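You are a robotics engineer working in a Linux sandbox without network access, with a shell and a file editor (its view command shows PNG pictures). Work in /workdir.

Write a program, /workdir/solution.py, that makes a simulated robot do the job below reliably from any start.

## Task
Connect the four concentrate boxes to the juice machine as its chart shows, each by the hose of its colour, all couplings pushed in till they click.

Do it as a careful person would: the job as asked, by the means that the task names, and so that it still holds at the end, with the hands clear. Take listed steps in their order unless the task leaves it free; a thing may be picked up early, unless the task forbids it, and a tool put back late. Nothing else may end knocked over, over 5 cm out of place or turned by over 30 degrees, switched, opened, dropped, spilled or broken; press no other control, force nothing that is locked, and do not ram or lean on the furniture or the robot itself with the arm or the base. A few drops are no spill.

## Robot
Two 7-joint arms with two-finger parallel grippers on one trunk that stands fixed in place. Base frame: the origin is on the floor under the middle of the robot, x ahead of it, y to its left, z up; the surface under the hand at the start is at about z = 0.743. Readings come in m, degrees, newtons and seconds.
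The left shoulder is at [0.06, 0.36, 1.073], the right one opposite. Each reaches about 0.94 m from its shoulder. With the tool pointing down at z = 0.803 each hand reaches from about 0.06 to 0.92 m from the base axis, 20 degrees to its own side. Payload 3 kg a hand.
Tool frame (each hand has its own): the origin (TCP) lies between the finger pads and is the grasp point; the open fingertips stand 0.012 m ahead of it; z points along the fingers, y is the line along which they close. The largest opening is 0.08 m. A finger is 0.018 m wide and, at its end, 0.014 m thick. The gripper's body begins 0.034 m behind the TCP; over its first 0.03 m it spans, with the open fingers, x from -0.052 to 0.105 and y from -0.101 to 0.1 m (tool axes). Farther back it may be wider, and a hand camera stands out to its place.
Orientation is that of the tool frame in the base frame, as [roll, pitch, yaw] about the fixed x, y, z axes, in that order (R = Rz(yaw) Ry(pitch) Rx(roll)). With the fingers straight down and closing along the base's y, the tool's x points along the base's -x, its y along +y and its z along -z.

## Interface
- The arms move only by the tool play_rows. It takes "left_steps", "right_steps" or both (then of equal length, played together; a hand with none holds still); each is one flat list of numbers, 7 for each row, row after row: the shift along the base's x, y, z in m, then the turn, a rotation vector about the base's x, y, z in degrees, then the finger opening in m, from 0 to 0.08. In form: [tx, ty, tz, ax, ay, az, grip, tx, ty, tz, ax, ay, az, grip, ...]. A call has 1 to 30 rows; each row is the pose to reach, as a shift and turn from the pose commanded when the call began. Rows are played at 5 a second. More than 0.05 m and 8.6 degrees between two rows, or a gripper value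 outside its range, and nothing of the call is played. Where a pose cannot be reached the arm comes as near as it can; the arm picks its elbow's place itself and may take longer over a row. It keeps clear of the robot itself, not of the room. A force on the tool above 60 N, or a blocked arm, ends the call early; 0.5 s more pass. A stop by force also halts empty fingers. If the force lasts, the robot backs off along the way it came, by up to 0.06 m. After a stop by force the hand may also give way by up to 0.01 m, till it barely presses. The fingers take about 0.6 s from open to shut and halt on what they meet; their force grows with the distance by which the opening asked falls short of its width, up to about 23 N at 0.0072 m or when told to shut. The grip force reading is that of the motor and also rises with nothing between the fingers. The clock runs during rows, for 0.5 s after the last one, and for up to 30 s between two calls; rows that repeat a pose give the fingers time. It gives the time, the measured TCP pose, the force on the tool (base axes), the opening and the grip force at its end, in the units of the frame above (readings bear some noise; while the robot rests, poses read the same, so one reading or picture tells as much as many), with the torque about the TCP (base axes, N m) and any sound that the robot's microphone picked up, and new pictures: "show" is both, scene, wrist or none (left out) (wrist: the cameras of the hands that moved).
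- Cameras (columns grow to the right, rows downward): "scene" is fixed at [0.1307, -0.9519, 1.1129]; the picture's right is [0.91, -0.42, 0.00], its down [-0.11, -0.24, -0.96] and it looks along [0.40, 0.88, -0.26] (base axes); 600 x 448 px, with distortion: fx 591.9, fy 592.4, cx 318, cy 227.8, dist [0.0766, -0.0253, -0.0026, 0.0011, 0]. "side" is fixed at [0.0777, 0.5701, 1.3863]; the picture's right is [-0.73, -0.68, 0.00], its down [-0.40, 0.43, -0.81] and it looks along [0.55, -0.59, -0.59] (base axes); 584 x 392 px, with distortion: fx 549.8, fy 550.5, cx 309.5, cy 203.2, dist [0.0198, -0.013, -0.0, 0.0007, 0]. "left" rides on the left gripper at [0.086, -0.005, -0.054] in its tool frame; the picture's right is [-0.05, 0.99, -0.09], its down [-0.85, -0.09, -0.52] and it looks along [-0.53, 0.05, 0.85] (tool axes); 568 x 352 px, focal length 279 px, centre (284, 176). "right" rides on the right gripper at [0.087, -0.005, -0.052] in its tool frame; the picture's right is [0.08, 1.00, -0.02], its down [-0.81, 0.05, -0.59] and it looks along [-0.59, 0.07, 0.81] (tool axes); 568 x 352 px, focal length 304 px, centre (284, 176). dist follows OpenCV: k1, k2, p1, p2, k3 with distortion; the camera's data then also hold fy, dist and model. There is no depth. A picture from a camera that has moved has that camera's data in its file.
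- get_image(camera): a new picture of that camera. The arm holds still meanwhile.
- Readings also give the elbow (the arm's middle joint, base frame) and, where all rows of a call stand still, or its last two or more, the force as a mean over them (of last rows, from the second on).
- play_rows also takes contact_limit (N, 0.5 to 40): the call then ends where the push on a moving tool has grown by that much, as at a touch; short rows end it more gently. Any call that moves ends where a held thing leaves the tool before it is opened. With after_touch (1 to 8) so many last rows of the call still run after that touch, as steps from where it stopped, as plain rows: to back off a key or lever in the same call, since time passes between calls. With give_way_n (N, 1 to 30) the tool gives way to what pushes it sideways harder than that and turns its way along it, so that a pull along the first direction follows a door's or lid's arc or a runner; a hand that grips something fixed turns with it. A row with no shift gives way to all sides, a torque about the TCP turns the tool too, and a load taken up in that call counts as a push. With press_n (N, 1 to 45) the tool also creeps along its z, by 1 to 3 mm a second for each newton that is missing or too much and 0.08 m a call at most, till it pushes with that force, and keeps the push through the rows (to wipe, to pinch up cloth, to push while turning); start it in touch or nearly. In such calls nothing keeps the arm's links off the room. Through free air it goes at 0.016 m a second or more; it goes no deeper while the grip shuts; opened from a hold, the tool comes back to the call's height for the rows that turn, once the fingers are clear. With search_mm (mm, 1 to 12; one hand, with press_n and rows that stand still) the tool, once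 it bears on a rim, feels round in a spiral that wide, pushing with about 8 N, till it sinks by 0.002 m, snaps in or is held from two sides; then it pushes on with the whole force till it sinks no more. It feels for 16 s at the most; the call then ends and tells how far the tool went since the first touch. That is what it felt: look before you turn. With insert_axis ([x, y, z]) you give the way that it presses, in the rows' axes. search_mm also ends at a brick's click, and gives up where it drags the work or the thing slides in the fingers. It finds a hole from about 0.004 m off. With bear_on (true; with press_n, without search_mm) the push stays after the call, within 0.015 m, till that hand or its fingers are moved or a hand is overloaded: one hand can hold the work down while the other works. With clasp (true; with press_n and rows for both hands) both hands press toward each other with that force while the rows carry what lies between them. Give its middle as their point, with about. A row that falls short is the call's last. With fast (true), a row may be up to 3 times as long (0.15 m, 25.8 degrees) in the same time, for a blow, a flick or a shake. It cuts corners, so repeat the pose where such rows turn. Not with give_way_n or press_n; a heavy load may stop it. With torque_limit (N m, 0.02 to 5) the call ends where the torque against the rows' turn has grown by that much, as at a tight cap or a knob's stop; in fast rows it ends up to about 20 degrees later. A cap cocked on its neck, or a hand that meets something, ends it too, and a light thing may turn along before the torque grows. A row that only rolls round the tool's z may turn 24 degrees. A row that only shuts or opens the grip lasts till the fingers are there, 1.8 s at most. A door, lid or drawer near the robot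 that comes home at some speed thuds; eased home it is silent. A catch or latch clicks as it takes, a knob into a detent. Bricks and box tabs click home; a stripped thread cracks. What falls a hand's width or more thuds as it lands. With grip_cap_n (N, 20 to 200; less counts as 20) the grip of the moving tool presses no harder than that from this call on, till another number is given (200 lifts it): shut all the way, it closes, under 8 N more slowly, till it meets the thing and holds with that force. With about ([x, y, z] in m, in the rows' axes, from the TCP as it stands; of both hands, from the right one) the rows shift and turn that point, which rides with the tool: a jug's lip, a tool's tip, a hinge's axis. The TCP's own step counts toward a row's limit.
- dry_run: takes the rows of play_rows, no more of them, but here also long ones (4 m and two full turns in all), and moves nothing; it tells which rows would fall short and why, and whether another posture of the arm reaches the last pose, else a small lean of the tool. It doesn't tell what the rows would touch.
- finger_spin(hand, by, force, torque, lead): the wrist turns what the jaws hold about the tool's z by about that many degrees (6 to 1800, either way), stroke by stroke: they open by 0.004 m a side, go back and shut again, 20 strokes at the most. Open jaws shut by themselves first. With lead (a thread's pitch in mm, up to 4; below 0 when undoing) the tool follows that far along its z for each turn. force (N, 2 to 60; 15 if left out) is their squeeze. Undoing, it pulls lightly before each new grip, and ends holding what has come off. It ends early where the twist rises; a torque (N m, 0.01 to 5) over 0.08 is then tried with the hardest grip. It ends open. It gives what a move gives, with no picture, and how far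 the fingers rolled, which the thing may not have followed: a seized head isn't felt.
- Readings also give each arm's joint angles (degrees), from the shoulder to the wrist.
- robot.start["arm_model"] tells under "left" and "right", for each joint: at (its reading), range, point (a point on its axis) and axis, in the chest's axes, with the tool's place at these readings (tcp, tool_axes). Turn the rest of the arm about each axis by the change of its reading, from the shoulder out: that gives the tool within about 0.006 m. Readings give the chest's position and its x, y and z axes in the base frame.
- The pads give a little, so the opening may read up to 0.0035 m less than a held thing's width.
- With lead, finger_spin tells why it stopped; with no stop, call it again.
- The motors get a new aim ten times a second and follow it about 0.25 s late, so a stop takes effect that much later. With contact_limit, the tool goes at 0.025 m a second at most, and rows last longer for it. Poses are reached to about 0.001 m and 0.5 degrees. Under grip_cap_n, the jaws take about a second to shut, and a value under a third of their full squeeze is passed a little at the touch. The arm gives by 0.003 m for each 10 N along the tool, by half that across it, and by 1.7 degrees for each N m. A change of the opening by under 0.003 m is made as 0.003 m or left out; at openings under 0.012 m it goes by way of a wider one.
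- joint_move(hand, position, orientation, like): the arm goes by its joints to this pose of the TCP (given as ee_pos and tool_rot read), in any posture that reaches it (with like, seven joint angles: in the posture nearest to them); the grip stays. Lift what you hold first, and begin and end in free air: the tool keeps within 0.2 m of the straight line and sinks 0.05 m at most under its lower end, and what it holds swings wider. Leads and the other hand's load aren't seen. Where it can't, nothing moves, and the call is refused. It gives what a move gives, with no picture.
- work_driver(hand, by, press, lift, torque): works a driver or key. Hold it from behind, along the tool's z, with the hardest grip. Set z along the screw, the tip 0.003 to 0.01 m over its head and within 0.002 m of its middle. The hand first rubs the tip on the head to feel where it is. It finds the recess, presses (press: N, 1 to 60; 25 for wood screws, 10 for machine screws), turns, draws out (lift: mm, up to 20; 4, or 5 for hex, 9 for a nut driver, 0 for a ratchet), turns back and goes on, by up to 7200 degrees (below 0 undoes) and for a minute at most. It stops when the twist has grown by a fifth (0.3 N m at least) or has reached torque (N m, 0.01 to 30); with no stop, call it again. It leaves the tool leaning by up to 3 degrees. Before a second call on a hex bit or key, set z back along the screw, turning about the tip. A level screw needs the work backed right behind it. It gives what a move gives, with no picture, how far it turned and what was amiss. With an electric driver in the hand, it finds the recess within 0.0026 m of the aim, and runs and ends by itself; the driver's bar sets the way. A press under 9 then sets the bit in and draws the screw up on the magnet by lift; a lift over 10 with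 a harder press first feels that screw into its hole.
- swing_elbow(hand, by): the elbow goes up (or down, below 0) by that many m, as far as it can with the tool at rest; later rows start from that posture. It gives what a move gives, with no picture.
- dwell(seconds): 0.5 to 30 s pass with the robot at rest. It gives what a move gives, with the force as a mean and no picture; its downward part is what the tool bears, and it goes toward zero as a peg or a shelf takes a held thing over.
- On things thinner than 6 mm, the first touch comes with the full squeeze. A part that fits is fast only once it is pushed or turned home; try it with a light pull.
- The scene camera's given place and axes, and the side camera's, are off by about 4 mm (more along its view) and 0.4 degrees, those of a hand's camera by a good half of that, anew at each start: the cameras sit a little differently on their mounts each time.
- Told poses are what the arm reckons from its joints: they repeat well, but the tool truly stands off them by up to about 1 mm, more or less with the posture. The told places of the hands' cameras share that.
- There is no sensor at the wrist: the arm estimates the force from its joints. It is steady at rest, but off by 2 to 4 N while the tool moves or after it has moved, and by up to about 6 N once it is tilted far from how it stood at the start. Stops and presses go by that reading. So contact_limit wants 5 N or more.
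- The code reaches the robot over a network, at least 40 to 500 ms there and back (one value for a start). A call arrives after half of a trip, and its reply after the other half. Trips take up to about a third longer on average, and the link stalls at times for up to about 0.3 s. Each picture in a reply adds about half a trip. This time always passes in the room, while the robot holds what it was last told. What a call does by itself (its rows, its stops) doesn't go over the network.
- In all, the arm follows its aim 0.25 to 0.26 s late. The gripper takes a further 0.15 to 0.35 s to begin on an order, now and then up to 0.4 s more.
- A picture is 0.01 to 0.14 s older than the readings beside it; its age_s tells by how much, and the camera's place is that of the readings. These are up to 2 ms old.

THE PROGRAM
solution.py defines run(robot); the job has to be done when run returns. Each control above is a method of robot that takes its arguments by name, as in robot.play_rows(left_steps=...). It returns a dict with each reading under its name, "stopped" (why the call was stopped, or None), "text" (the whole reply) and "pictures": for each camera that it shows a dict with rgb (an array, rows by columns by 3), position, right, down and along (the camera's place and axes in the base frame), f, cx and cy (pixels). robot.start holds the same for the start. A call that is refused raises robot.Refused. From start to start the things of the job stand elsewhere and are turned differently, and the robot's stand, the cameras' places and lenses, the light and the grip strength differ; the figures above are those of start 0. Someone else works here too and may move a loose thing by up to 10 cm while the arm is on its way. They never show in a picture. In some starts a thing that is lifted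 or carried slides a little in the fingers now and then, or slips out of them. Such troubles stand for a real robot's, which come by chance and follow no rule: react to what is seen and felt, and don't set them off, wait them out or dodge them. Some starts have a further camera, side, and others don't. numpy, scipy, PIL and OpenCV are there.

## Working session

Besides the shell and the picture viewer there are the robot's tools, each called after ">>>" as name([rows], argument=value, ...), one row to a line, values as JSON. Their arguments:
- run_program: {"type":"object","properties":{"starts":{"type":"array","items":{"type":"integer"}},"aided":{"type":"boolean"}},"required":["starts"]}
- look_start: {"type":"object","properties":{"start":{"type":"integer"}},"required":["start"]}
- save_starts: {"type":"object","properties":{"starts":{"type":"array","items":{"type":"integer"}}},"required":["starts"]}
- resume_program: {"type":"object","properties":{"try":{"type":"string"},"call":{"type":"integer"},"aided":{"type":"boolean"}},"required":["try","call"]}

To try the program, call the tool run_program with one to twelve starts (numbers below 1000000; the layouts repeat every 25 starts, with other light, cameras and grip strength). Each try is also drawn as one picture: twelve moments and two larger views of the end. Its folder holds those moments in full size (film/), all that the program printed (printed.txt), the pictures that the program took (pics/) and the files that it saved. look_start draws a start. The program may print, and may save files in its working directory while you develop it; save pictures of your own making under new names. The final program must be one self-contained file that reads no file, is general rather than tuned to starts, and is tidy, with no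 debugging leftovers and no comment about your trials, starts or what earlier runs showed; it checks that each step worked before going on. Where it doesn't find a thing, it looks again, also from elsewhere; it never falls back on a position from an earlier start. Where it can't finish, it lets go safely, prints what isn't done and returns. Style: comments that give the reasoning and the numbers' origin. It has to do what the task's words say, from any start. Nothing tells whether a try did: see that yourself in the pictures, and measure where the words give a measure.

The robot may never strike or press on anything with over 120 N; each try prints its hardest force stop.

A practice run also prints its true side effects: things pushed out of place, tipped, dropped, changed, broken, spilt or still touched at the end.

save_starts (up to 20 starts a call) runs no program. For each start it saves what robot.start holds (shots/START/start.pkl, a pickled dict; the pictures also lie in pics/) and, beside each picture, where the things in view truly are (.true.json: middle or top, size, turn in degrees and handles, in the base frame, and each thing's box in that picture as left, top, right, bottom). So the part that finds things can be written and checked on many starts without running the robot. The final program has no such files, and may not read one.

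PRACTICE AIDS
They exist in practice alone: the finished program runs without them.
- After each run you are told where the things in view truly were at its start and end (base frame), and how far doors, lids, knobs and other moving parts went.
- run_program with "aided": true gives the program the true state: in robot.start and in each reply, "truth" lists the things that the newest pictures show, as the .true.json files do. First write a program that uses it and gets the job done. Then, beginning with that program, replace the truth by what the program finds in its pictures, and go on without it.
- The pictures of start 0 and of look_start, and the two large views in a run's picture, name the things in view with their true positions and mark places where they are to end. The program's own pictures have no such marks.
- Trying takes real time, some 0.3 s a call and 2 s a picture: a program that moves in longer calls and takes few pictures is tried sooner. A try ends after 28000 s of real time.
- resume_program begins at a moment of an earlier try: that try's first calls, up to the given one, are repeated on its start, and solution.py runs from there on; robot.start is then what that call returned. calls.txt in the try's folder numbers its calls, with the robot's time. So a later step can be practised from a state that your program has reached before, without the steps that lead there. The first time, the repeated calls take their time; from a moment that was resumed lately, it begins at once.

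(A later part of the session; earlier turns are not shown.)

```bash
cd /workdir && cat src/d_push.py src/e_bench.py
```

```text
# ------------------------------------------------------------------- planning pushes on boxes
# A box slides at 8 to 17 N and a coupling takes up to 20 N to click, so each box has to stand
# square against the rail. It is too wide to grip; the shut fingertips push it there.

# Tilt and height of the pushing tool: low, or else with the gripper's body above the boxes and
# only the fingers beside them. Any but the lowest push could tip a box over its long edge.
PUSH_STYLES = ((42, 0.08), (42, 0.11), (25, 0.178), (8, 0.172))
PUSH_STEP = 0.005
FRICTION_RADIUS = 0.095  # a box bears on its corners
LONGEST_SPAN = 0.44  # from port to socket; the hose is 0.52 m long and needs two bends


@dataclass
class Push:
    colour: str
    hand: str
    opening: float
    path: list  # of tool poses, from 17 mm (twice the cameras' error) before the first touch on
    result: Frame
    effort: float


def slot_limits(port):
    """Between which y a box has the rail behind it and is in reach of its hose."""
    return np.clip(PORT_Y[port] + np.array([-1, 1]) * LONGEST_SPAN, 0.025 - RAIL_END_Y, RAIL_END_Y - 0.025)


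def dot(a, b):
    return (a * b).sum(-1)


def cross(a, b):
    return a[..., 0] * b[..., 1] - a[..., 1] * b[..., 0]


def turned(points, heading):
    return points[..., :1] * direction(heading) + points[..., 1:2] * direction(heading + 90)


def hind_corner(place, heading):
    """From a box's middle to the corner that meets the rail or a foot first, and the slack left there."""
    corners = np.array([BOX_DEPTH * direction(heading) + BOX_WIDTH * direction(heading + side) for side in (90, -90)]) / 2
    x, y, _ = np.moveaxis(place + corners, -1, 0)
    slack = np.where(np.abs(y) < FOOT_END_Y, FOOT_X, RAIL_X) - x
    return np.where((slack[0] < slack[1])[..., None], *corners), slack.min(0)


def is_backed(place, heading, turn=2, play=0.005):
    """Whether a box stands square against the rail or a foot."""
    return (np.abs(heading) < turn) & (hind_corner(place, heading)[1] < play)


def slide(box, contacts, forces):
    """Places and headings, step by step, of a box that is pushed slowly at each of some points in
    some direction (both in its own frame), and whether it still moves freely. It moves along the
    sum of the forces and turns by their torque over the square of the friction radius."""
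    place, heading = np.tile(box.origin, (len(forces), 1)), np.full(len(forces), float(box.heading))
    track, outward = [(place, heading, np.full(len(forces), True))], np.copysign(90, box.origin[1])
    for _ in range(44):
        force, arm = direction(heading + forces), turned(contacts, heading)
        spin = cross(arm, force) / FRICTION_RADIUS ** 2
        corner, slack = hind_corner(place, heading)
        # With that corner past the rail's end, the end meets the box's back, or nothing stops it.
        past = np.maximum(0, np.abs((place + corner)[:, 1]) - RAIL_END_Y + 0.012) * np.sign(place[:, 1])
        missed = past * heading > 0
        inset = (past * ~missed)[:, None] * direction(heading + 90)
        corner, on_rail = corner - inset, slack + inset[:, 0] < 0
        # Short of the rail, the inner rear corner may meet the machine's side.
        inner = (BOX_DEPTH * direction(heading) + BOX_WIDTH * direction(heading - outward)) / 2
        on_side = ~on_rail & (gap(rectangle(place + inner, 0, 0, 0, 0), [CABINET]) < 0.002)
        corner, facing = np.where(on_side[:, None], inner, corner), np.where(on_side, outward, 180)
        # Either wall holds that corner still, or lets it slip with a friction of one half.
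        lever, normal = np.cross(UP, corner) / FRICTION_RADIUS, direction(facing)
        speed = force + np.cross(UP, corner) * spin[:, None]
        holding = lever * (dot(lever, speed) / (1 + dot(lever, lever)))[:, None] - speed
        way = direction(facing + np.clip(wrap(heading_of(holding) - facing), -27, 27))
        size = -dot(speed, normal) / (dot(way, normal) + dot(lever, normal) * dot(lever, way))
        reaction = way * (np.maximum(size, 0) * (on_side | on_rail & ~missed))[:, None]
        shift, spin = force + reaction, spin + cross(corner, reaction) / FRICTION_RADIUS ** 2
        advance = np.linalg.norm(shift + np.cross(UP, arm) * spin[:, None], axis=1)
        free = (advance > 0.4) & ~(on_rail & missed & (speed[:, 0] > 0))
        scale = PUSH_STEP / np.maximum(advance, 0.4)
        place, heading = place + shift * scale[:, None], heading + np.degrees(spin * scale)
        track.append((place, heading, free))
    return map(np.array, zip(*track))


def work_left(colour, place, heading, others, ports):
    """About how many pushes a box still needs."""
    def slot(place, heading):  # pushed on its front, it slides to the rail and turns about its corner
        corner, slack = hind_corner(place, heading)
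        return (place + corner)[..., 1] + slack * np.sin(np.radians(heading)) + cross(corner, direction(heading))

    y = slot(place, heading)
    allowed = np.clip(np.copysign(np.maximum(np.abs(y), CABINET[4] + BOX_WIDTH / 2), y), *slot_limits(ports[colour]))
    astray = np.abs(y - allowed)
    done = is_backed(place, heading) & (astray < 0.005)
    for other in others:  # a box that still has to turn needs more room
        astray += np.maximum(0, BOX_WIDTH + np.abs(heading) / 3000 - np.abs(allowed - slot(other.origin, other.heading)))
    return np.where(done, 0, 1.5 + np.abs(heading) / 30 + astray / 0.03)


def good_pushes(arms, colour, boxes, ports, tried):
    """The most promising pushes on one box that keep box and hand clear of everything else."""
    faces, contacts, slants = [], [], []
    for face, share, slant in itertools.product((0, 90, -90), (-1, -0.5, 0, 0.5, 1), (-36, -18, 0, 18, 36)):
        depth, width = (BOX_DEPTH, BOX_WIDTH) if face % 180 == 0 else (BOX_WIDTH, BOX_DEPTH)
        contacts.append(turned(np.array([-depth / 2, share * (width / 2 - 0.018)]), face))
        faces.append(face)
        slants.append(slant)
    faces, contacts, slants = np.array(faces), np.array(contacts), np.array(slants)
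    place, heading, free = slide(boxes[colour], contacts, faces + slants)
    others = [box for name, box in boxes.items() if name != colour]
    obstacles = [box_outline(box.origin, box.heading) for box in others] + [CABINET]
    # Where there is no other way, a box may nudge its neighbour aside or glance off the machine.
    overlap = np.maximum.accumulate(np.maximum(0, 0.002 - gap(box_outline(place, heading), obstacles + [PORT_BLOCK])))
    free &= (overlap < 0.035) & (np.abs(heading) < 85)
    free &= (np.abs(place[..., 1]) < np.maximum(EDGE_Y - 0.1, np.abs(place[0, :, 1]) + 0.001))
    touch, facing = place + turned(contacts, heading), heading + faces
    travel = PUSH_STEP * np.arange(len(place))[:, None]
    left = work_left(colour, place, heading, others, ports)
    hand = "left" if boxes[colour].origin[1] > 0 else "right"
    options = []
    for (tilt, height), skew in itertools.product(PUSH_STYLES, (-60, -30, 0, 30, 60)):
        # A skewed hand touches with one finger's outer corner; a low one spreads it out past the lug.
        aim, opening = facing + skew, 0.04 if skew and height < 0.17 else 0.004
        at = touch - fingertip_lead(tilt) * direction(aim) + height * UP
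        at += np.sign(skew) * (opening / 2 + 0.012) * direction(aim + 90)
        if height < 0.17:
            clear = hand_room(at, aim, tilt, obstacles + [box_outline(place, heading)] * (skew != 0)
                              + [PORT_BLOCK] * (height < 0.1)) > 0.006
        else:
            clear = gap(rectangle(at, aim, -0.03 - tilt / 2500, 0.012, 0.02), obstacles) > 0.006
        clear &= (hand_room(at, aim, tilt, [CABINET]) > 0.012) & ((height < 0.1) | (faces == 0))
        possible = np.logical_and.accumulate(free & clear & (arms.reserve(hand, at, aim, tilt) > 0))
        effort = 0.6 + 2 * travel + np.abs(slants) / 120 + abs(skew) / 300 + 5 * height + overlap / 0.025
        effort += sum(2.0 * (np.linalg.norm(at[0] - push.path[1].at, axis=1) < 0.01) for push in tried)
        # Pushes shorter than the cameras' error might not touch at all.
        total = np.where(possible & ((travel > 0.012) | (left == 0)), left + effort, np.inf)
        options += [(total[end, k], k, end, at, aim, tilt, opening, effort[end, k])
                    for k, end in enumerate(total.argmin(0)) if np.isfinite(total[end, k])]
    pushes = {}
    for _, k, end, at, aim, tilt, opening, effort in sorted(options, key=lambda option: option[0]):
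        # One push for each face and sense of turning keeps the choice varied.
        kind = (faces[k], np.round((heading[end, k] - heading[0, k]) / 15), np.round(place[end, k, 1] / 0.025))
        if kind not in pushes and len(pushes) < 16:
            path = [Pose(at[i, k], aim[i, k], tilt) for i in range(end + 1)]
            path.insert(0, path[0].shifted(-0.017 * direction(facing[0, k])))
            pushes[kind] = Push(colour, hand, opening, path, Frame(place[end, k], heading[end, k]), effort)
    return pushes.values()


def fingertip_lead(tilt):
    """How far the fingertips' front edge stands ahead of the TCP."""
    return 0.012 * np.sin(np.radians(tilt)) + 0.009 * np.cos(np.radians(tilt))


def plan_pushes(arms, boxes, movable, ports, tried):
    """A short series of pushes that backs the movable boxes, or gets nearest to it: a best-first search."""
    def plan(pushes, state):
        left = sum(work_left(colour, state[colour].origin, state[colour].heading,
                             [box for name, box in state.items() if name != colour], ports)
                   for colour in movable)
        return 1.2 * left + sum(push.effort for push in pushes), left, pushes, state

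    def cell(state):
        return tuple(np.round([[*state[colour].origin / 0.02, state[colour].heading / 10] for colour in movable]).flat)

    queue, visited = [plan([], boxes)], {}
    while queue and len(visited) < 80:
        queue.sort(key=lambda entry: entry[0])
        cost, left, pushes, state = queue.pop(0)
        if left == 0:
            return pushes
        if cell(state) not in visited:
            visited[cell(state)] = (cost if pushes else np.inf, pushes)
            queue += [plan(pushes + [push], {**state, colour: push.result})
                      for colour in movable for push in good_pushes(arms, colour, state, ports, tried)]
    return min(visited.values(), key=lambda entry: entry[0])[1]


# ---------------------------------------------------------------------- looking at the table

# When a look fails, the next one is taken from this much elsewhere.
VIEW_SHIFTS = np.array([[0, 0, 0], [-0.04, 0.08, 0.06], [0.03, -0.08, 0.04]])
TRAVEL_HEIGHT = 0.25  # the tilted hand clears the boxes


class Unfinished(Exception):
    """The job can't be taken any further."""


@dataclass(frozen=True)
class End:
    """One end of a hose, named for where it belongs: at the "machine" or at its "box"."""
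    colour: str
    goal: str

    @property
    def other(self):
        return End(self.colour, "box" if self.goal == "machine" else "machine")


ENDS = [End(colour, goal) for colour in COLOURS for goal in ("machine", "box")]


class Bench:
    """What is known of the things on the table, and the looks that tell it."""

    def __init__(self, arms):
        self.arms = arms
        self.casts = dict.fromkeys(HANDS, 1.0)
        self.ports, self.boxes = {}, {}  # by colour
        self.loose = {}  # the frames of the couplings that lie about, by end
        self.plugged = set()
        self.views = []  # of the hoses as they now lie

    def hole(self, end):
        """The frame of the port or socket for an end; x leads into it."""
        if end.goal == "machine":
            return Frame(np.array([0, PORT_Y[self.ports[end.colour]], HOLE_HEIGHT]))
        box = self.boxes[end.colour]
        return Frame(box.world([-BOX_DEPTH / 2, 0, HOLE_HEIGHT]), box.heading)

    def side(self, end):
        """1 for the end that belongs on its hose's left, -1 for the other."""
        return np.sign(self.hole(end).origin[1] - self.hole(end.other).origin[1])

    def obstacles(self):
        """The outlines of all that a low hand has to keep off."""
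        stubs = [rectangle(hole.origin, hole.heading, -0.042, 0, 0.011) for hole in map(self.hole, self.plugged)]
        return [CABINET, PORT_BLOCK] + stubs + [box_outline(box.origin, box.heading) for box in self.boxes.values()]

    def view(self, hand):
        return View(self.arms.picture(hand), self.arms.frame, self.casts[hand])

    def overview(self, tilt, shift):
        """A view of each half of the table from above its front edge."""
        self.arms.opening = dict.fromkeys(HANDS, 0.08)
        poses = {hand: camera_pose(shift + [-0.36, 0.27 * side, 0.5], 0, tilt) for hand, side in HANDS.items()}
        self.arms.play({hand: [pose] for hand, pose in poses.items()})
        for hand, pose in poses.items():
            self.arms.untwist(hand, pose)
        return [self.view(hand) for hand in HANDS]

    def locate_machine(self):
        """Find the machine, take up its frame and read its chart."""
        for shift in VIEW_SHIFTS:
            self.arms.frame = base = Frame(np.zeros(3))
            self.arms.play({hand: [Pose(shift + [0.45, 0.24 * side, 1.15], -22 * side, 38)]
                            for hand, side in HANDS.items()})
            pictures = {hand: self.arms.picture(hand) for hand in HANDS}
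            machine = find_machine([View(picture, base) for picture in pictures.values()])
            log('machine', machine); NOTE['machine'] = machine and (machine.origin, machine.heading)  #dev
            if machine is None:
                continue
            self.arms.frame, self.casts = machine, dict.fromkeys(HANDS, 1.0)
            self.casts = dict(zip(HANDS, map(colour_cast, self.overview(-7, shift))))
            self.ports = read_chart([View(pictures[hand], machine, self.casts[hand]) for hand in HANDS])
            log('ports', self.ports); NOTE['casts'] = self.casts  #dev
            if self.ports:
                return
        raise Unfinished("the machine's chart can't be read")

    def locate_boxes(self):
        for shift in VIEW_SHIFTS:
            boxes = find_boxes(self.overview(17, shift))
            if boxes:
                self.boxes = boxes
                NOTE['boxes'] = {c: (b.origin, b.heading) for c, b in boxes.items()}  #dev
                return
        raise Unfinished("the four boxes can't be made out")

    def add_view(self, view):
        """Keep a view of the hoses, without the colours of the chart and the boxes."""
        view.blank(grid([0.045, 0.4], [-0.16, 0.16], [0.05, 0.44]))
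        for box in self.boxes.values():
            view.blank(box.world(grid([-0.084, 0.084], [-0.056, 0.056], [0.015, 0.195])))
        self.views.append(view)

    def locate_couplings(self, shift):
        self.views, self.loose = [], {}
        for view in self.overview(-7, shift):
            self.add_view(view)
        for colour in COLOURS:
            ends = sorted((end for end in ENDS if end.colour == colour and end not in self.plugged), key=self.side)
            fits = [(score, coupling) for view, side in zip(self.views, HANDS.values()) if ends
                    for score, coupling in fit_couplings(view, colour, np.array([-0.13, 0.28 * side, HEX_WIDTH / 2]),
                                                         steps(0, 345, 15), 0.24, 0.32, 0.002)
                    if not self.is_plugged(view, coupling)]
            found = [coupling for _, coupling in distinct(fits, 0.04)[:len(ends)]]
            if ends: log('couplings', colour, ['%.2f %.3f %.3f %d' % (s, *c.origin[:2], wrap(c.heading)) for s, c in distinct(fits, 0.04)[:3]])  #dev
            for coupling in found:
                rest = [other.origin for other in found if other is not coupling]
                far = rest[0] if rest else trace_hose(self.views, colour, coupling)[-1]
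                self.loose[ends[-1] if coupling.origin[1] > far[1] else ends[0]] = coupling

    def is_plugged(self, view, coupling):
        """Whether what seems to lie on the table is a plugged coupling higher up on the same ray."""
        ray = view.position - coupling.origin
        raised = coupling.origin + ray * (HOLE_HEIGHT - coupling.origin[2]) / ray[2]
        return any(np.linalg.norm(self.hole(end).world([-HEX_LENGTH / 2, 0, 0]) - raised) < 0.022
                   for end in self.plugged)

    def look_closer(self, hand, end, pose):
        """Look down on where an end is to be gripped. False if its coupling is no longer there."""
        self.arms.opening[hand] = 0.08
        self.approach(hand, Pose(pose.at, pose.heading))
        self.add_view(self.view(hand))
        view, coupling = self.views[-1], self.loose[end]
        if view.distance(coupling.world(grid([-0.03, 0.03], [-0.01, 0.01], 0))).max() > 1:
            return True
        fits = list(fit_couplings(view, end.colour, coupling.origin, coupling.heading + steps(-24, 24, 3), 0.02, 0.02, 0.001))
        log('closer', end, ['%.2f %.3f %.3f %d' % (s, *c.origin[:2], wrap(c.heading)) for s, c in fits])  #dev
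        self.loose[end] = best_of(fits)
        return bool(fits)

    def approach(self, hand, pose):
        """Bring a hand over a pose, from the front so as to miss the machine; the other one makes room."""
        other, = HANDS.keys() - {hand}
        aside = Pose(self.arms.frame.local([0.4, 0.55 * HANDS[other], 1.2]), 0)
        return self.arms.play({hand: way_out(pose)[::-1], other: [aside]})

    def withdraw(self, hand):
        self.arms.move(hand, *way_out(self.arms.pose(hand)))


def way_out(pose):
    """Straight up, then forward far enough to pass the machine."""
    over = pose.at_height(TRAVEL_HEIGHT)
    return [over, over.shifted(min(0, -0.12 - over.at[0]) * direction(0))]


# --------------------------------------------------------------------------- backing the boxes

def is_ready(bench, colour):
    """Whether a box may stay as it is: backed within the cameras' error, in reach of its hose, and
    square enough to leave the hand room at all holes near it."""
    box, (low, high) = bench.boxes[colour], slot_limits(bench.ports[colour])
    poses = [plug_pose(hole, NIPPLE_LENGTH) for hole in map(bench.hole, set(ENDS) - bench.plugged)]
    roomy = all(hand_room(pose.at, pose.heading, pose.tilt, bench.obstacles()) > 0.004
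                for pose in poses if abs(pose.at[1] - box.origin[1]) < 0.19)
    return (is_backed(box.origin, box.heading, 14 if roomy else 3.5, 0.015)
            and all(low - 0.014 < y < high + 0.014 for _, y, _ in box.world(grid([-0.08, 0.08], 0, 0))))


def do_push(bench, push):
    arms, hand, path = bench.arms, push.hand, push.path
    arms.opening[hand] = push.opening
    if bench.approach(hand, path[0]) and arms.feel(hand, path[0]):
        # The arm gives under the load, and a chattering box stops a call early: so the push goes
        # on for as long as it gets further. 28 N is more than any box's friction.
        for _ in range(10):
            before = arms.pose(hand).at
            rest = path[np.argmin([np.linalg.norm(pose.at - before) for pose in path]):]
            arms.move(hand, *rest[1:-1:3], rest[-1], contact_limit=max(28 - np.linalg.norm(arms.force(hand)), 8))
            if min(np.linalg.norm(arms.pose(hand).at - place) for place in (before, path[-1].at)) < 0.003:
                break
        here = arms.pose(hand)
        arms.move(hand, here.shifted(turned(path[0].at - path[1].at, here.heading - path[0].heading)), step=0.006)
    bench.withdraw(hand)


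def back_boxes(bench, tried):
    """Find the boxes and push those that need it against the rail, with a new look after a push on each side."""
    while True:
        bench.locate_boxes()
        plans = []
        for side in HANDS.values():
            movable = [colour for colour, box in bench.boxes.items()
                       if box.origin[1] * side > 0 and End(colour, "box") not in bench.plugged
                       and not is_ready(bench, colour) and sum(push.colour == colour for push in tried) < 9]
            if movable:
                plans.append(plan_pushes(bench.arms, bench.boxes, movable, bench.ports, tried))
                log('plan', ' ; '.join('%s z%d%s n%d > %.3f %.3f %.0f' % (p.colour, 100 * p.path[0].at[2], '*' * (p.opening > .02), len(p.path), *p.result.origin[:2], p.result.heading) for p in plans[-1]))  #dev
        if not any(plans):
            return
        for plan in filter(None, plans):
            do_push(bench, plan[0])
            tried.append(plan[0])
```

```bash
cd /workdir && cat src/f_grip.py src/g_job.py; cat src/dev_tail.py dev/build.sh; ls dev
```

```text
# ------------------------------------------------------------------------------ planning grips

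# Leaning by 30 degrees, on the hexagon's rear 11 mm and with the fingertips just off the table,
# the gripper's lug stays 10 mm short of the face when the coupling is home.
PLUG_TILT, PLUG_GRIP = 30, np.array([-0.018, 0, 0.0065])


@dataclass
class Grip:
    hand: str
    pose: Pose
    opening: float
    set_down: Pose = None  # only for a grip that moves an end to where it can be taken for plugging
    lift: float = 0.0


def plug_pose(hole, depth, y=0.0, z=0.0):
    """The tool pose that holds a coupling's nipple so deep in a hole."""
    return Pose(hole.world(PLUG_GRIP + [depth - NIPPLE_LENGTH - HEX_LENGTH / 2, y, z]), hole.heading, PLUG_TILT)


def tightness(bench, hand, at, heading, tilt):
    """From 0 to 1 as poses come within 3 cm of an obstacle or of the arm's limits; inf beyond."""
    margin = np.minimum(hand_room(at, heading, tilt, bench.obstacles()) - 0.006, bench.arms.reserve(hand, at, heading, tilt))
    return np.where(margin > 0, ramp(margin, 0.03, 0), np.inf)


def clutter(bench, colour, at, heading, half_length, half_width):
    """How many cm of hose of other colours lie in a rectangle round each place."""
    patch = grid(steps(-half_length, half_length, 0.003), steps(-half_width, half_width, 0.003), 0).reshape(-1, 3)
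    points = at[:, None] * [1, 1, 0] + turned(patch, heading[:, None]) + HOSE_WIDTH * UP
    paint = ramp(paint_at(bench.views, set(COLOURS) - {colour}, points), 0.15, 0.6)
    return 100 * paint.sum(1) * 0.003 ** 2 / HOSE_WIDTH


def plug_trouble(bench, end, hand, place, heading, spare=0.0):
    """How awkward it is to plug couplings that lie so; above 1 it won't do."""
    arms, hole, side = bench.arms, bench.hole(end), bench.side(end)
    at = place + turned(PLUG_GRIP, heading) + PLUG_GRIP[2] * UP
    # Turning the coupling the other way round to its hole would put a loop into the hose.
    no_loop = np.abs(side * arms.unwound(hand, at, heading) - 90) < 180
    reached = arms.reserve(hand, hole.world([-0.02, 0, 0]), hole.heading, PLUG_TILT) > 0
    trouble = 0.5 * tightness(bench, hand, at, heading, PLUG_TILT) + 2 * ramp(at[:, 0], EDGE_X + spare + 0.001, EDGE_X)
    trouble += clutter(bench, end.colour, place, heading, 0.024 + spare / 3, 0.031 + spare / 3)
    return np.where(no_loop & reached, trouble, np.inf)


def plug_grip(bench, end):
    """The grip that takes an end straight to its hole, or None."""
    coupling = bench.loose[end]
    midway = (coupling.origin + bench.hole(end).origin) / 2
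    for hand in sorted(HANDS, key=lambda hand: np.linalg.norm(bench.arms.shoulder(hand) - midway)):
        if plug_trouble(bench, end, hand, coupling.origin[None], np.array([coupling.heading])) < 1:
            return Grip(hand, Pose(coupling.world(PLUG_GRIP), coupling.heading, PLUG_TILT), 0.034)
    return None


def fingertip_drop(tilt):
    """How far the fingertips reach below the TCP."""
    return 0.012 * np.cos(np.radians(tilt)) + 0.009 * np.sin(np.radians(tilt))


def holds(bench, end, hose):
    """Ways to take hold of an end, as (cost, index of the hose's point, skew, grip): by the hexagon
    or by the hose, also askew, since the closing fingers turn either into line."""
    index = np.array([0, *range(4, min(len(hose) - 2, 25), 2)])
    along = heading_of(hose[np.maximum(index - 1, 0)] - hose[index + 1])
    for hand, tilt, flip, skew in itertools.product(HANDS, (5, PLUG_TILT), (0, 180), (0, -20, 20, -40, 40)):
        heading, opening = along + flip + skew, 0.034 + abs(skew) / 1600
        at = hose[index] * [1, 1, 0] + (fingertip_drop(tilt) + 0.0005) * UP
        beside = clutter(bench, end.colour, at, heading, 0.015, opening / 2 + 0.014)
        cost = tightness(bench, hand, at, heading, tilt) + abs(skew) / 50 + tilt / 100 + index / 8
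        cost += np.minimum(beside, 3) * np.where(index, 1.5, 0.4)
        # The hexagon is tall enough to be gripped over the top of a hose that lies beside it.
        at[0, 2] += HOSE_WIDTH * (beside[0] > 0.3)
        for i in np.flatnonzero(np.isfinite(cost)):
            yield cost[i], index[i], skew, Grip(hand, Pose(at[i], heading[i], tilt), opening, lift=0.03 + index[i] / 200)


def resting_place(bench, end, hose, index, skew, grip):
    """The best pose in which to let go of a hold, and its cost. The end rides along with the hand,
    while the hose swings about a point 0.2 m further on and resists being bent or shoved."""
    coupling, held, anchor = bench.loose[end], hose[index], hose[min(index + 20, len(hose) - 1)]
    dx, dy, bend = grid(steps(-0.2, 0.2, 0.02), steps(-0.16, 0.16, 0.02), steps(-40, 40, 20)).reshape(-1, 3).T
    shift = np.stack([dx, dy, 0 * dx], -1)
    turn = wrap(heading_of(held + shift - anchor) - heading_of(held - anchor)) + bend
    place = held + shift + turned(coupling.origin - held, turn)
    at, heading = grip.pose.at + shift, grip.pose.heading - skew + turn
    stretch = np.linalg.norm(held + shift - anchor, axis=1) - np.linalg.norm(held - anchor)
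    cost = np.hypot(dx, dy) / 0.15 + np.abs(stretch) / 0.1 + np.abs(bend) / 60
    cost += tightness(bench, grip.hand, at, heading, grip.pose.tilt)
    start = bench.arms.unwound(grip.hand, grip.pose.at, grip.pose.heading)
    possible = np.isfinite(cost) & (np.abs(bench.arms.unwound(grip.hand, at, heading) - start) < 150)
    possible &= (np.abs(place[:, 1]) < EDGE_Y - 0.08) & (place[:, 0] > EDGE_X)
    if end.other in bench.plugged:
        possible &= np.linalg.norm(place - bench.hole(end.other).origin, axis=1) < HOSE_LENGTH
    if not possible.any():
        return np.inf, None
    cost = cost[possible] + 2 * np.min([plug_trouble(bench, end, hand, place[possible], coupling.heading + turn[possible], 0.045)
                                        for hand in HANDS], 0)
    return cost.min(), Pose(at[possible][cost.argmin()], heading[possible][cost.argmin()], grip.pose.tilt)


def freeing_grip(bench, end, tried):
    """A grip that moves an end to where it can be taken for plugging, or None. Holds like those
    tried before count as worse."""
    def doubt(pose):
        return sum(1.5 for old in tried if np.linalg.norm(old.at - pose.at) < 0.025)

    hose = trace_hose(bench.views, end.colour, bench.loose[end])
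    ranked = sorted(((cost + doubt(grip.pose), *rest, grip) for cost, *rest, grip in holds(bench, end, hose)),
                    key=lambda hold: hold[0])
    best, least = None, np.inf
    for cost, index, skew, grip in ranked[:4]:
        more, grip.set_down = resting_place(bench, end, hose, index, skew, grip)
        log('  hold %.2f + %.2f at %d skew %d of %d' % (cost, more, index, skew, len(hose)))  #dev
        if cost + more < least:
            best, least = grip, cost + more
    return best


# ------------------------------------------------------------------------------------- the job

def feel_table(bench):
    """Take the table's height by a light touch: grips need it to a millimetre, the cameras give three."""
    arms = bench.arms
    spots = grid(steps(-0.24, -0.12, 0.02), steps(-0.45, 0.45, 0.03), fingertip_drop(0)).reshape(-1, 3)
    headings = np.zeros(len(spots))
    cost = (tightness(bench, "left", spots, headings, 0) + np.abs(spots[:, 1] - 0.2)
            + clutter(bench, None, spots, headings, 0.03, 0.03))
    for spot in spots[np.argsort(cost)[:9:3]]:
        arms.opening["left"] = 0
        pose = Pose(spot, 0)
        bench.approach("left", pose)
        arms.move("left", pose.shifted(0.012 * UP), step=0.03)
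        touched = not arms.move("left", pose.shifted(-0.012 * UP), step=0.0015, contact_limit=6)
        error = arms.pose("left").at[2] - spot[2]
        bench.withdraw("left")
        log('table', touched, error, arms.frame.origin[2] + error)  #dev
        if touched and abs(error) < 0.006:  # any more, and it was a hose
            arms.frame = Frame(arms.frame.origin + error * UP, arms.frame.heading)
            NOTE['machine'] = (arms.frame.origin, arms.frame.heading)  #dev
            return


def lower(arms, hand, pose):
    """Down to a pose, with a lighter touch over the last 25 mm; gives the distance that is left."""
    if arms.feel(hand, pose.shifted(0.025 * UP)):
        arms.move(hand, pose, step=0.003, contact_limit=7)
    return np.linalg.norm(arms.pose(hand).at - pose.at)


def take(bench, grip):
    """Grip as planned. False if the fingers didn't get there or hold the wrong thing."""
    arms, hand = bench.arms, grip.hand
    arms.opening[hand] = grip.opening
    miss = lower(arms, hand, grip.pose) if bench.approach(hand, grip.pose) else np.inf
    if miss > (0.009 if grip.set_down else 0.004):
        return False
    arms.grip(hand, 0)
    return 0.002 < arms.gap(hand) < 0.03 if grip.set_down else holds_hexagon(arms, hand)


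def holds_hexagon(arms, hand):
    return abs(arms.gap(hand) - HEX_WIDTH + 0.001) < 0.002  # the pads give by about 1 mm


def let_go(bench, hand):
    bench.arms.grip(hand, max(bench.arms.opening[hand], bench.arms.gap(hand) + 0.014))
    bench.withdraw(hand)


def set_down(bench, hand, pose, lift):
    arms = bench.arms
    arrived = arms.feel(hand, arms.pose(hand).at_height(pose.at[2] + lift), pose.shifted(lift * UP))
    lower(arms, hand, pose if arrived else arms.pose(hand).at_height(pose.at[2] + HOSE_WIDTH))


def carry(arms, hand, hole):
    """Bring a held coupling before a hole, over the plugged ones; the hand turns only where its
    corners, 0.14 m out, miss the machine and the boxes."""
    lifted, before = arms.pose(hand).at_height(0.085), plug_pose(hole, -0.06, 0, 0.03)
    back = max(0, lifted.at[0] + 0.15) * ramp(abs(wrap(lifted.heading)), 15, 45)
    clear = lifted.shifted([-back, np.clip(before.at[1] - lifted.at[1], -back, back), 0])
    return arms.feel(hand, lifted, clear, before, plug_pose(hole, -0.02, 0, 0.01))


def push_in(arms, hand, hole):
    """Feel for a hole with the held coupling and push it in. True once it has clicked."""
    clicks, inward = arms.clicks, direction(hole.heading)

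    def press(force, **options):
        arms.move(hand, hold=11, press_n=force, insert_axis=list(inward @ arms.frame.axes), **options)
        log('  depth', hole.local(arms.pose(hand).at) - hole.local(plug_pose(hole, 0).at), arms.clicks > clicks)  #dev
        return arms.clicks > clicks

    # The search finds a hole from 4 mm off. A first try may only slide a box home against the rail.
    for y, z in ((0, 0), (0, 0), (0.005, 0), (-0.005, 0), (0, 0.005), (0, -0.005)):
        if not (arms.feel(hand, plug_pose(hole, -0.015, y, z)) and holds_hexagon(arms, hand)):
            return False
        arms.move(hand, plug_pose(hole, 0.025, y, z), step=0.003, contact_limit=7)
        if arms.clicks > clicks or press(28, search_mm=6) or press(35):
            return True
        arms.picture(hand)  #dev
        arms.move(hand, arms.pose(hand).shifted(-0.03 * inward), step=0.005)
    return False


def plug(bench, end, hand):
    arms, hole = bench.arms, bench.hole(end)
    if not (carry(arms, hand, hole) and push_in(arms, hand, hole)):
        log('plug', end, 'NONE')  #dev
        return False
    log('plug', end, 'CLICK')  #dev
    arms.move(hand, arms.pose(hand).shifted(0.00025 * arms.force(hand)))  # the arm has given by this much
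    arms.grip(hand, 0.034)
    arms.move(hand, arms.pose(hand).shifted(0.04 * UP - 0.015 * direction(hole.heading)), step=0.015)
    return True


def next_move(bench, tried):
    """The end to work on next and the grip for it. A hose that is begun gets finished; otherwise the
    hindmost comes first, since plugged hoses would bar the way to it. Of its ends, the one that
    draws the hose after it comes before the one that would shove it."""
    def rank(end):
        hindmost = max(coupling.origin[0] for other, coupling in bench.loose.items() if other.colour == end.colour)
        shove = bench.side(end) * (bench.loose[end].origin - bench.hole(end).origin)[1]
        return len(tried[end]) // 3, end.other not in bench.plugged, -hindmost, not grips[end], shove

    grips = {end: plug_grip(bench, end) for end in bench.loose}
    for end in sorted(grips, key=rank):
        grip = grips[end] or freeing_grip(bench, end, tried[end])
        if grip:
            return end, grip
    return None, None


def connect_all(bench, pushes):
    tried = {end: [] for end in ENDS}
    shifts = itertools.cycle(VIEW_SHIFTS)
    shift = next(shifts)
    for _ in range(24):
        if len(bench.plugged) == len(ENDS):
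            return
        bench.locate_couplings(shift)
        end, grip = next_move(bench, tried)
        log('NEXT', end, grip)  #dev
        if end is None:
            shift = next(shifts)
            continue
        if bench.look_closer(grip.hand, end, grip.pose):
            grip = plug_grip(bench, end) or freeing_grip(bench, end, tried[end]) or grip
            log('GRIP', grip)  #dev
            if take(bench, grip):
                if grip.set_down:
                    set_down(bench, grip.hand, grip.set_down, grip.lift)
                elif plug(bench, end, grip.hand):
                    bench.plugged.add(end)
                else:
                    set_down(bench, grip.hand, grip.pose, 0.07)
            else: log('take failed')  #dev
            let_go(bench, grip.hand)
            if end not in bench.plugged and not grip.set_down:
                back_boxes(bench, pushes)
        tried[end].append(grip.pose)


def run(robot):
    bench, pushes = Bench(Arms(robot)), []
    try:
        bench.locate_machine()
        back_boxes(bench, pushes)
        bench.locate_couplings(VIEW_SHIFTS[0])
        feel_table(bench)
        connect_all(bench, pushes)
        bench.overview(-7, VIEW_SHIFTS[0])
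    except Unfinished as reason:
        print(f"Stopped: {reason}.")
    for end in ENDS:
        if end not in bench.plugged:
            print(f"Not done: the {end.colour} hose isn't connected to the {end.goal}.")




import sys, pickle, time
_out = sys.stdout
_log = open('log.txt', 'w', buffering=1)
_n = [0, 0]
np.set_printoptions(precision=4, suppress=True, linewidth=200)
def log(*a): print(*a, file=_log)
def trace_call(arms, paths, options, final=True):
    l = arms.last; _n[1] += 1
    extra = [x[:150] for x in l['text'].split('\n') if not x.startswith(('left', 'right', 'chest', 'clock', 'pictures', 'truth', 'stop')) or 'reach' in x[:40] or 'clear' in x[:80]]
    options = {k: round(v) for k, v in options.items() if k != 'insert_axis'}
    for h in paths:
        p = arms.pose(h)
        miss = np.linalg.norm(paths[h][-1].at - p.at) if len(paths[h]) and final else 0
        log(f"  c{_n[1]} t{l['clock']} {h[0]}", p.at, '%.0f %.0f %.0f' % (p.heading, p.tilt, p.roll), 'F', l[h + '_force'], 'g', l[h + '_finger_gap'], 'J', ' '.join('%d' % l[h + '_joint angles'][k] for k in (2, 4, 5, 6)),
            'MISS %.3f' % miss if miss > .004 and not l['stopped'] else '', {k: v for k, v in options.items() if k != 'insert_axis'} or '', (l['stopped'] or '').split('): ')[-1][:60], extra or '')
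def trace_picture(arms, hand, reply):
    _n[0] += 1; _n[1] += 1
    log(f'  c{_n[1]} real {time.strftime("%H:%M:%S")} picture p{_n[0]:03d}_{hand}')
    pickle.dump({'pic': reply['pictures'][hand], 'truth': reply.get('truth'), 'state': {k: v for k, v in arms.last.items() if k not in ('pictures', 'truth')}, 'note': dict(NOTE)}, open(f'p{_n[0]:03d}_{hand}.pkl', 'wb'))
NOTE = {}

Pose.__repr__ = lambda p: '(%.3f %.3f %.4f h%d t%d)' % (*p.at, wrap(p.heading), p.tilt)
End.__repr__ = lambda e: e.colour + '/' + e.goal
Grip.__repr__ = lambda g: f'{g.hand} {g.pose}' + (f' -> {g.set_down}' if g.set_down else '')
def resumed(robot, origin, heading):
    if 'arm_model' not in robot.start:
        robot.start['arm_model'] = pickle.load(open('/workdir/shots/0/start.pkl','rb'))['arm_model']
    b = Bench(Arms(robot)); b.arms.frame = Frame(np.array(origin), heading)
    for h in HANDS: b.arms.opening[h] = round(b.arms.gap(h), 3)
    return b
#!/bin/bash
# dev build: sources + logging tail (+ optional extra file); "final" strips the dev lines
cd /workdir
if [ "$1" = final ]; then
  cat src/[a-z]_*.py | grep -v '#dev$' | sed -e :a -e '/^\n*$/{$d;N;ba' -e '}' > solution.py
else
  cat src/[a-z]_*.py src/dev_tail.py $1 > solution.py
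fi
python -m py_compile solution.py && wc -l solution.py; rm -rf __pycache__
base.py
build.sh
data.py
ed.py
exp.py
geo.py
lib.py
mont.py
odd.sh
plan_view.py
plugs.py
resumed.py
run_push.py
seg.sh
short.sh
stats.py
sum.sh
t1.py
t2.py
t3.py
t4.py
t5.py
t6.py
t7.py
t8.py
```

View /workdir/start0/pics/000_scene.png

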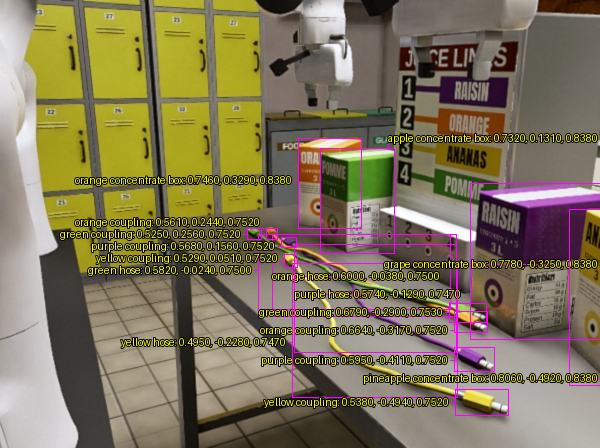

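```bash
cd /workdir && cat dev/sum.sh dev/seg.sh dev/lib.py dev/ed.py; ls runs | tail -30; grep -n "def find_hole" -A32 src_013/b_see.py; grep -n "def lookout" -A28 src_013/g_job.py
```

```text
#!/bin/bash
# one line per step of each try
for d in runs/$1*; do echo "== $d $(grep -oE 'real [0-9:]+' $d/log.txt | sed -n '1p;$p' | tr '\n' ' ') untwist $(grep -c untwist $d/log.txt) reach $(grep -c 'out of reach' $d/log.txt)"
python - $d <<'PY'
import sys,re
out=[];c=''
for l in open(sys.argv[1]+'/log.txt'):
    m=re.match(r'  c(\d+)',l)
    if m: c=m[1]
    if l.startswith('plan'): out.append('P'+l[5:6])
    elif l.startswith('NEXT'): w=l.split(); out.append('| c%s %s'%(c,'none' if w[1]=='None' else w[1][0]+w[1].split('/')[1][0]))
    elif l.startswith('GRIP'): out.append(l.split()[1][0].upper()+('free' if '->' in l else ''))
    elif l.startswith('take failed'): out.append('TAKE!')
    elif l.startswith('  depth'): out.append('+' if 'True' in l else '-')
    elif l.startswith('plug') and 'NONE' in l: out.append('NONE!')
    elif l.startswith('closer') and '[]' in l: out.append('GONE!')
    elif l.startswith('NOTE'): out.append(l[5:].strip())
    elif 'out of reach' in l: out.append('reach%s!'%c)
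    elif 'passed its limit' in l: out.append('OVER%s!'%c)
    elif re.search('left the|slip|thud',l): out.append('slip%s!'%c)
print(' '.join(out))
PY
done
#!/bin/bash
# log lines of a try from one call to another
awk -v a=$2 -v b=$3 '{ if (match($1,/^c[0-9]+$/)) c=substr($1,2)+0; if (c>=a && c<=b) print }' runs/$1/log.txt | sed -E 's/ real [0-9:]+ picture//; s/ t[0-9]+\.[0-9] / /; s/([ [-])0\./\1./g' | dev/short.sh ${4:-200}
import sys; sys.path.insert(0,"dev")
from data import *
for f in sorted(glob.glob('src/[a-z]_*.py')): exec(compile(open(f).read(),f,'exec'))
exec(''.join(l for l in open('src/dev_tail.py') if '__repr__' in l))
from mont import mont
log=print; NOTE={}
np.set_printoptions(precision=4, suppress=True, linewidth=200)
BGR=dict(zip(COLOURS,((0,110,255),(0,210,210),(0,170,0),(200,0,160))))
class FakeRobot: start=pickle.load(open('shots/0/start.pkl','rb'))
def load(f): return pickle.load(open(f,'rb'))
def bgr(rgb,g=.7): return cv2.cvtColor(np.uint8(255*(np.clip(np.asarray(rgb),0,255)/255)**g),cv2.COLOR_RGB2BGR)
def sub(f,*pairs):
    f='src/'+f if '/' not in f else f
    s=open(f).read()
    for a,b in zip(pairs[::2],pairs[1::2]):
        assert s.count(a)==1,(f,a,s.count(a)); s=s.replace(a,b)
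    open(f,'w').write(s)
def between(f,a,b,new):
    """replace from a up to (not including) b"""
    f='src/'+f; s=open(f).read(); assert s.count(a)==1,(a,s.count(a)); i=s.index(a); j=s.index(b,i+len(a)) if b else len(s)
    open(f,'w').write(s[:i]+new+s[j:])
011_start309
011_start310
011_start311
011_start312
011_start314
011_start315
011_start317
011_start321
012_start202
012_start206
012_start208
012_start216
012_start219
012_start224
012_start305
012_start315
013_start202
013_start206
013_start224
013_start305
013_start310
013_start315
014_start315
015_start315
016_start202
016_start206
016_start216
016_start224
017_start224
018_start206
233:def find_hole(view, guess):
234-    """The port or socket near a guess, or None: both are a pale ring of 23 mm round a dark hole."""
235-    step = 0.0005
236-    span, ys, zs = (steps(-reach, reach, step) for reach in (0.014, 0.015, 0.008))
237-    radius = np.hypot(*np.meshgrid(span, span))
238-    ring = ramp(radius, 0.004, 0.006) * ramp(radius, 0.0125, 0.0105)
239-    face = view.read(guess.world(grid(0, padded(ys, span), padded(zs, span))), view.rgb.min(2))
240-    score = match(face, ring, radius < 0.014)
241-    log('hole %.2f' % score.max(), [(round(ys[i], 4), round(zs[j], 4)) for i, j in np.argwhere(score == score.max())])  #dev
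242-    return best_of((score[i, j], Frame(guess.world([0, ys[i], 0]), guess.heading))
243-                   for i, j in peaks(score, len(ys), 0.55))
244-
245-
```

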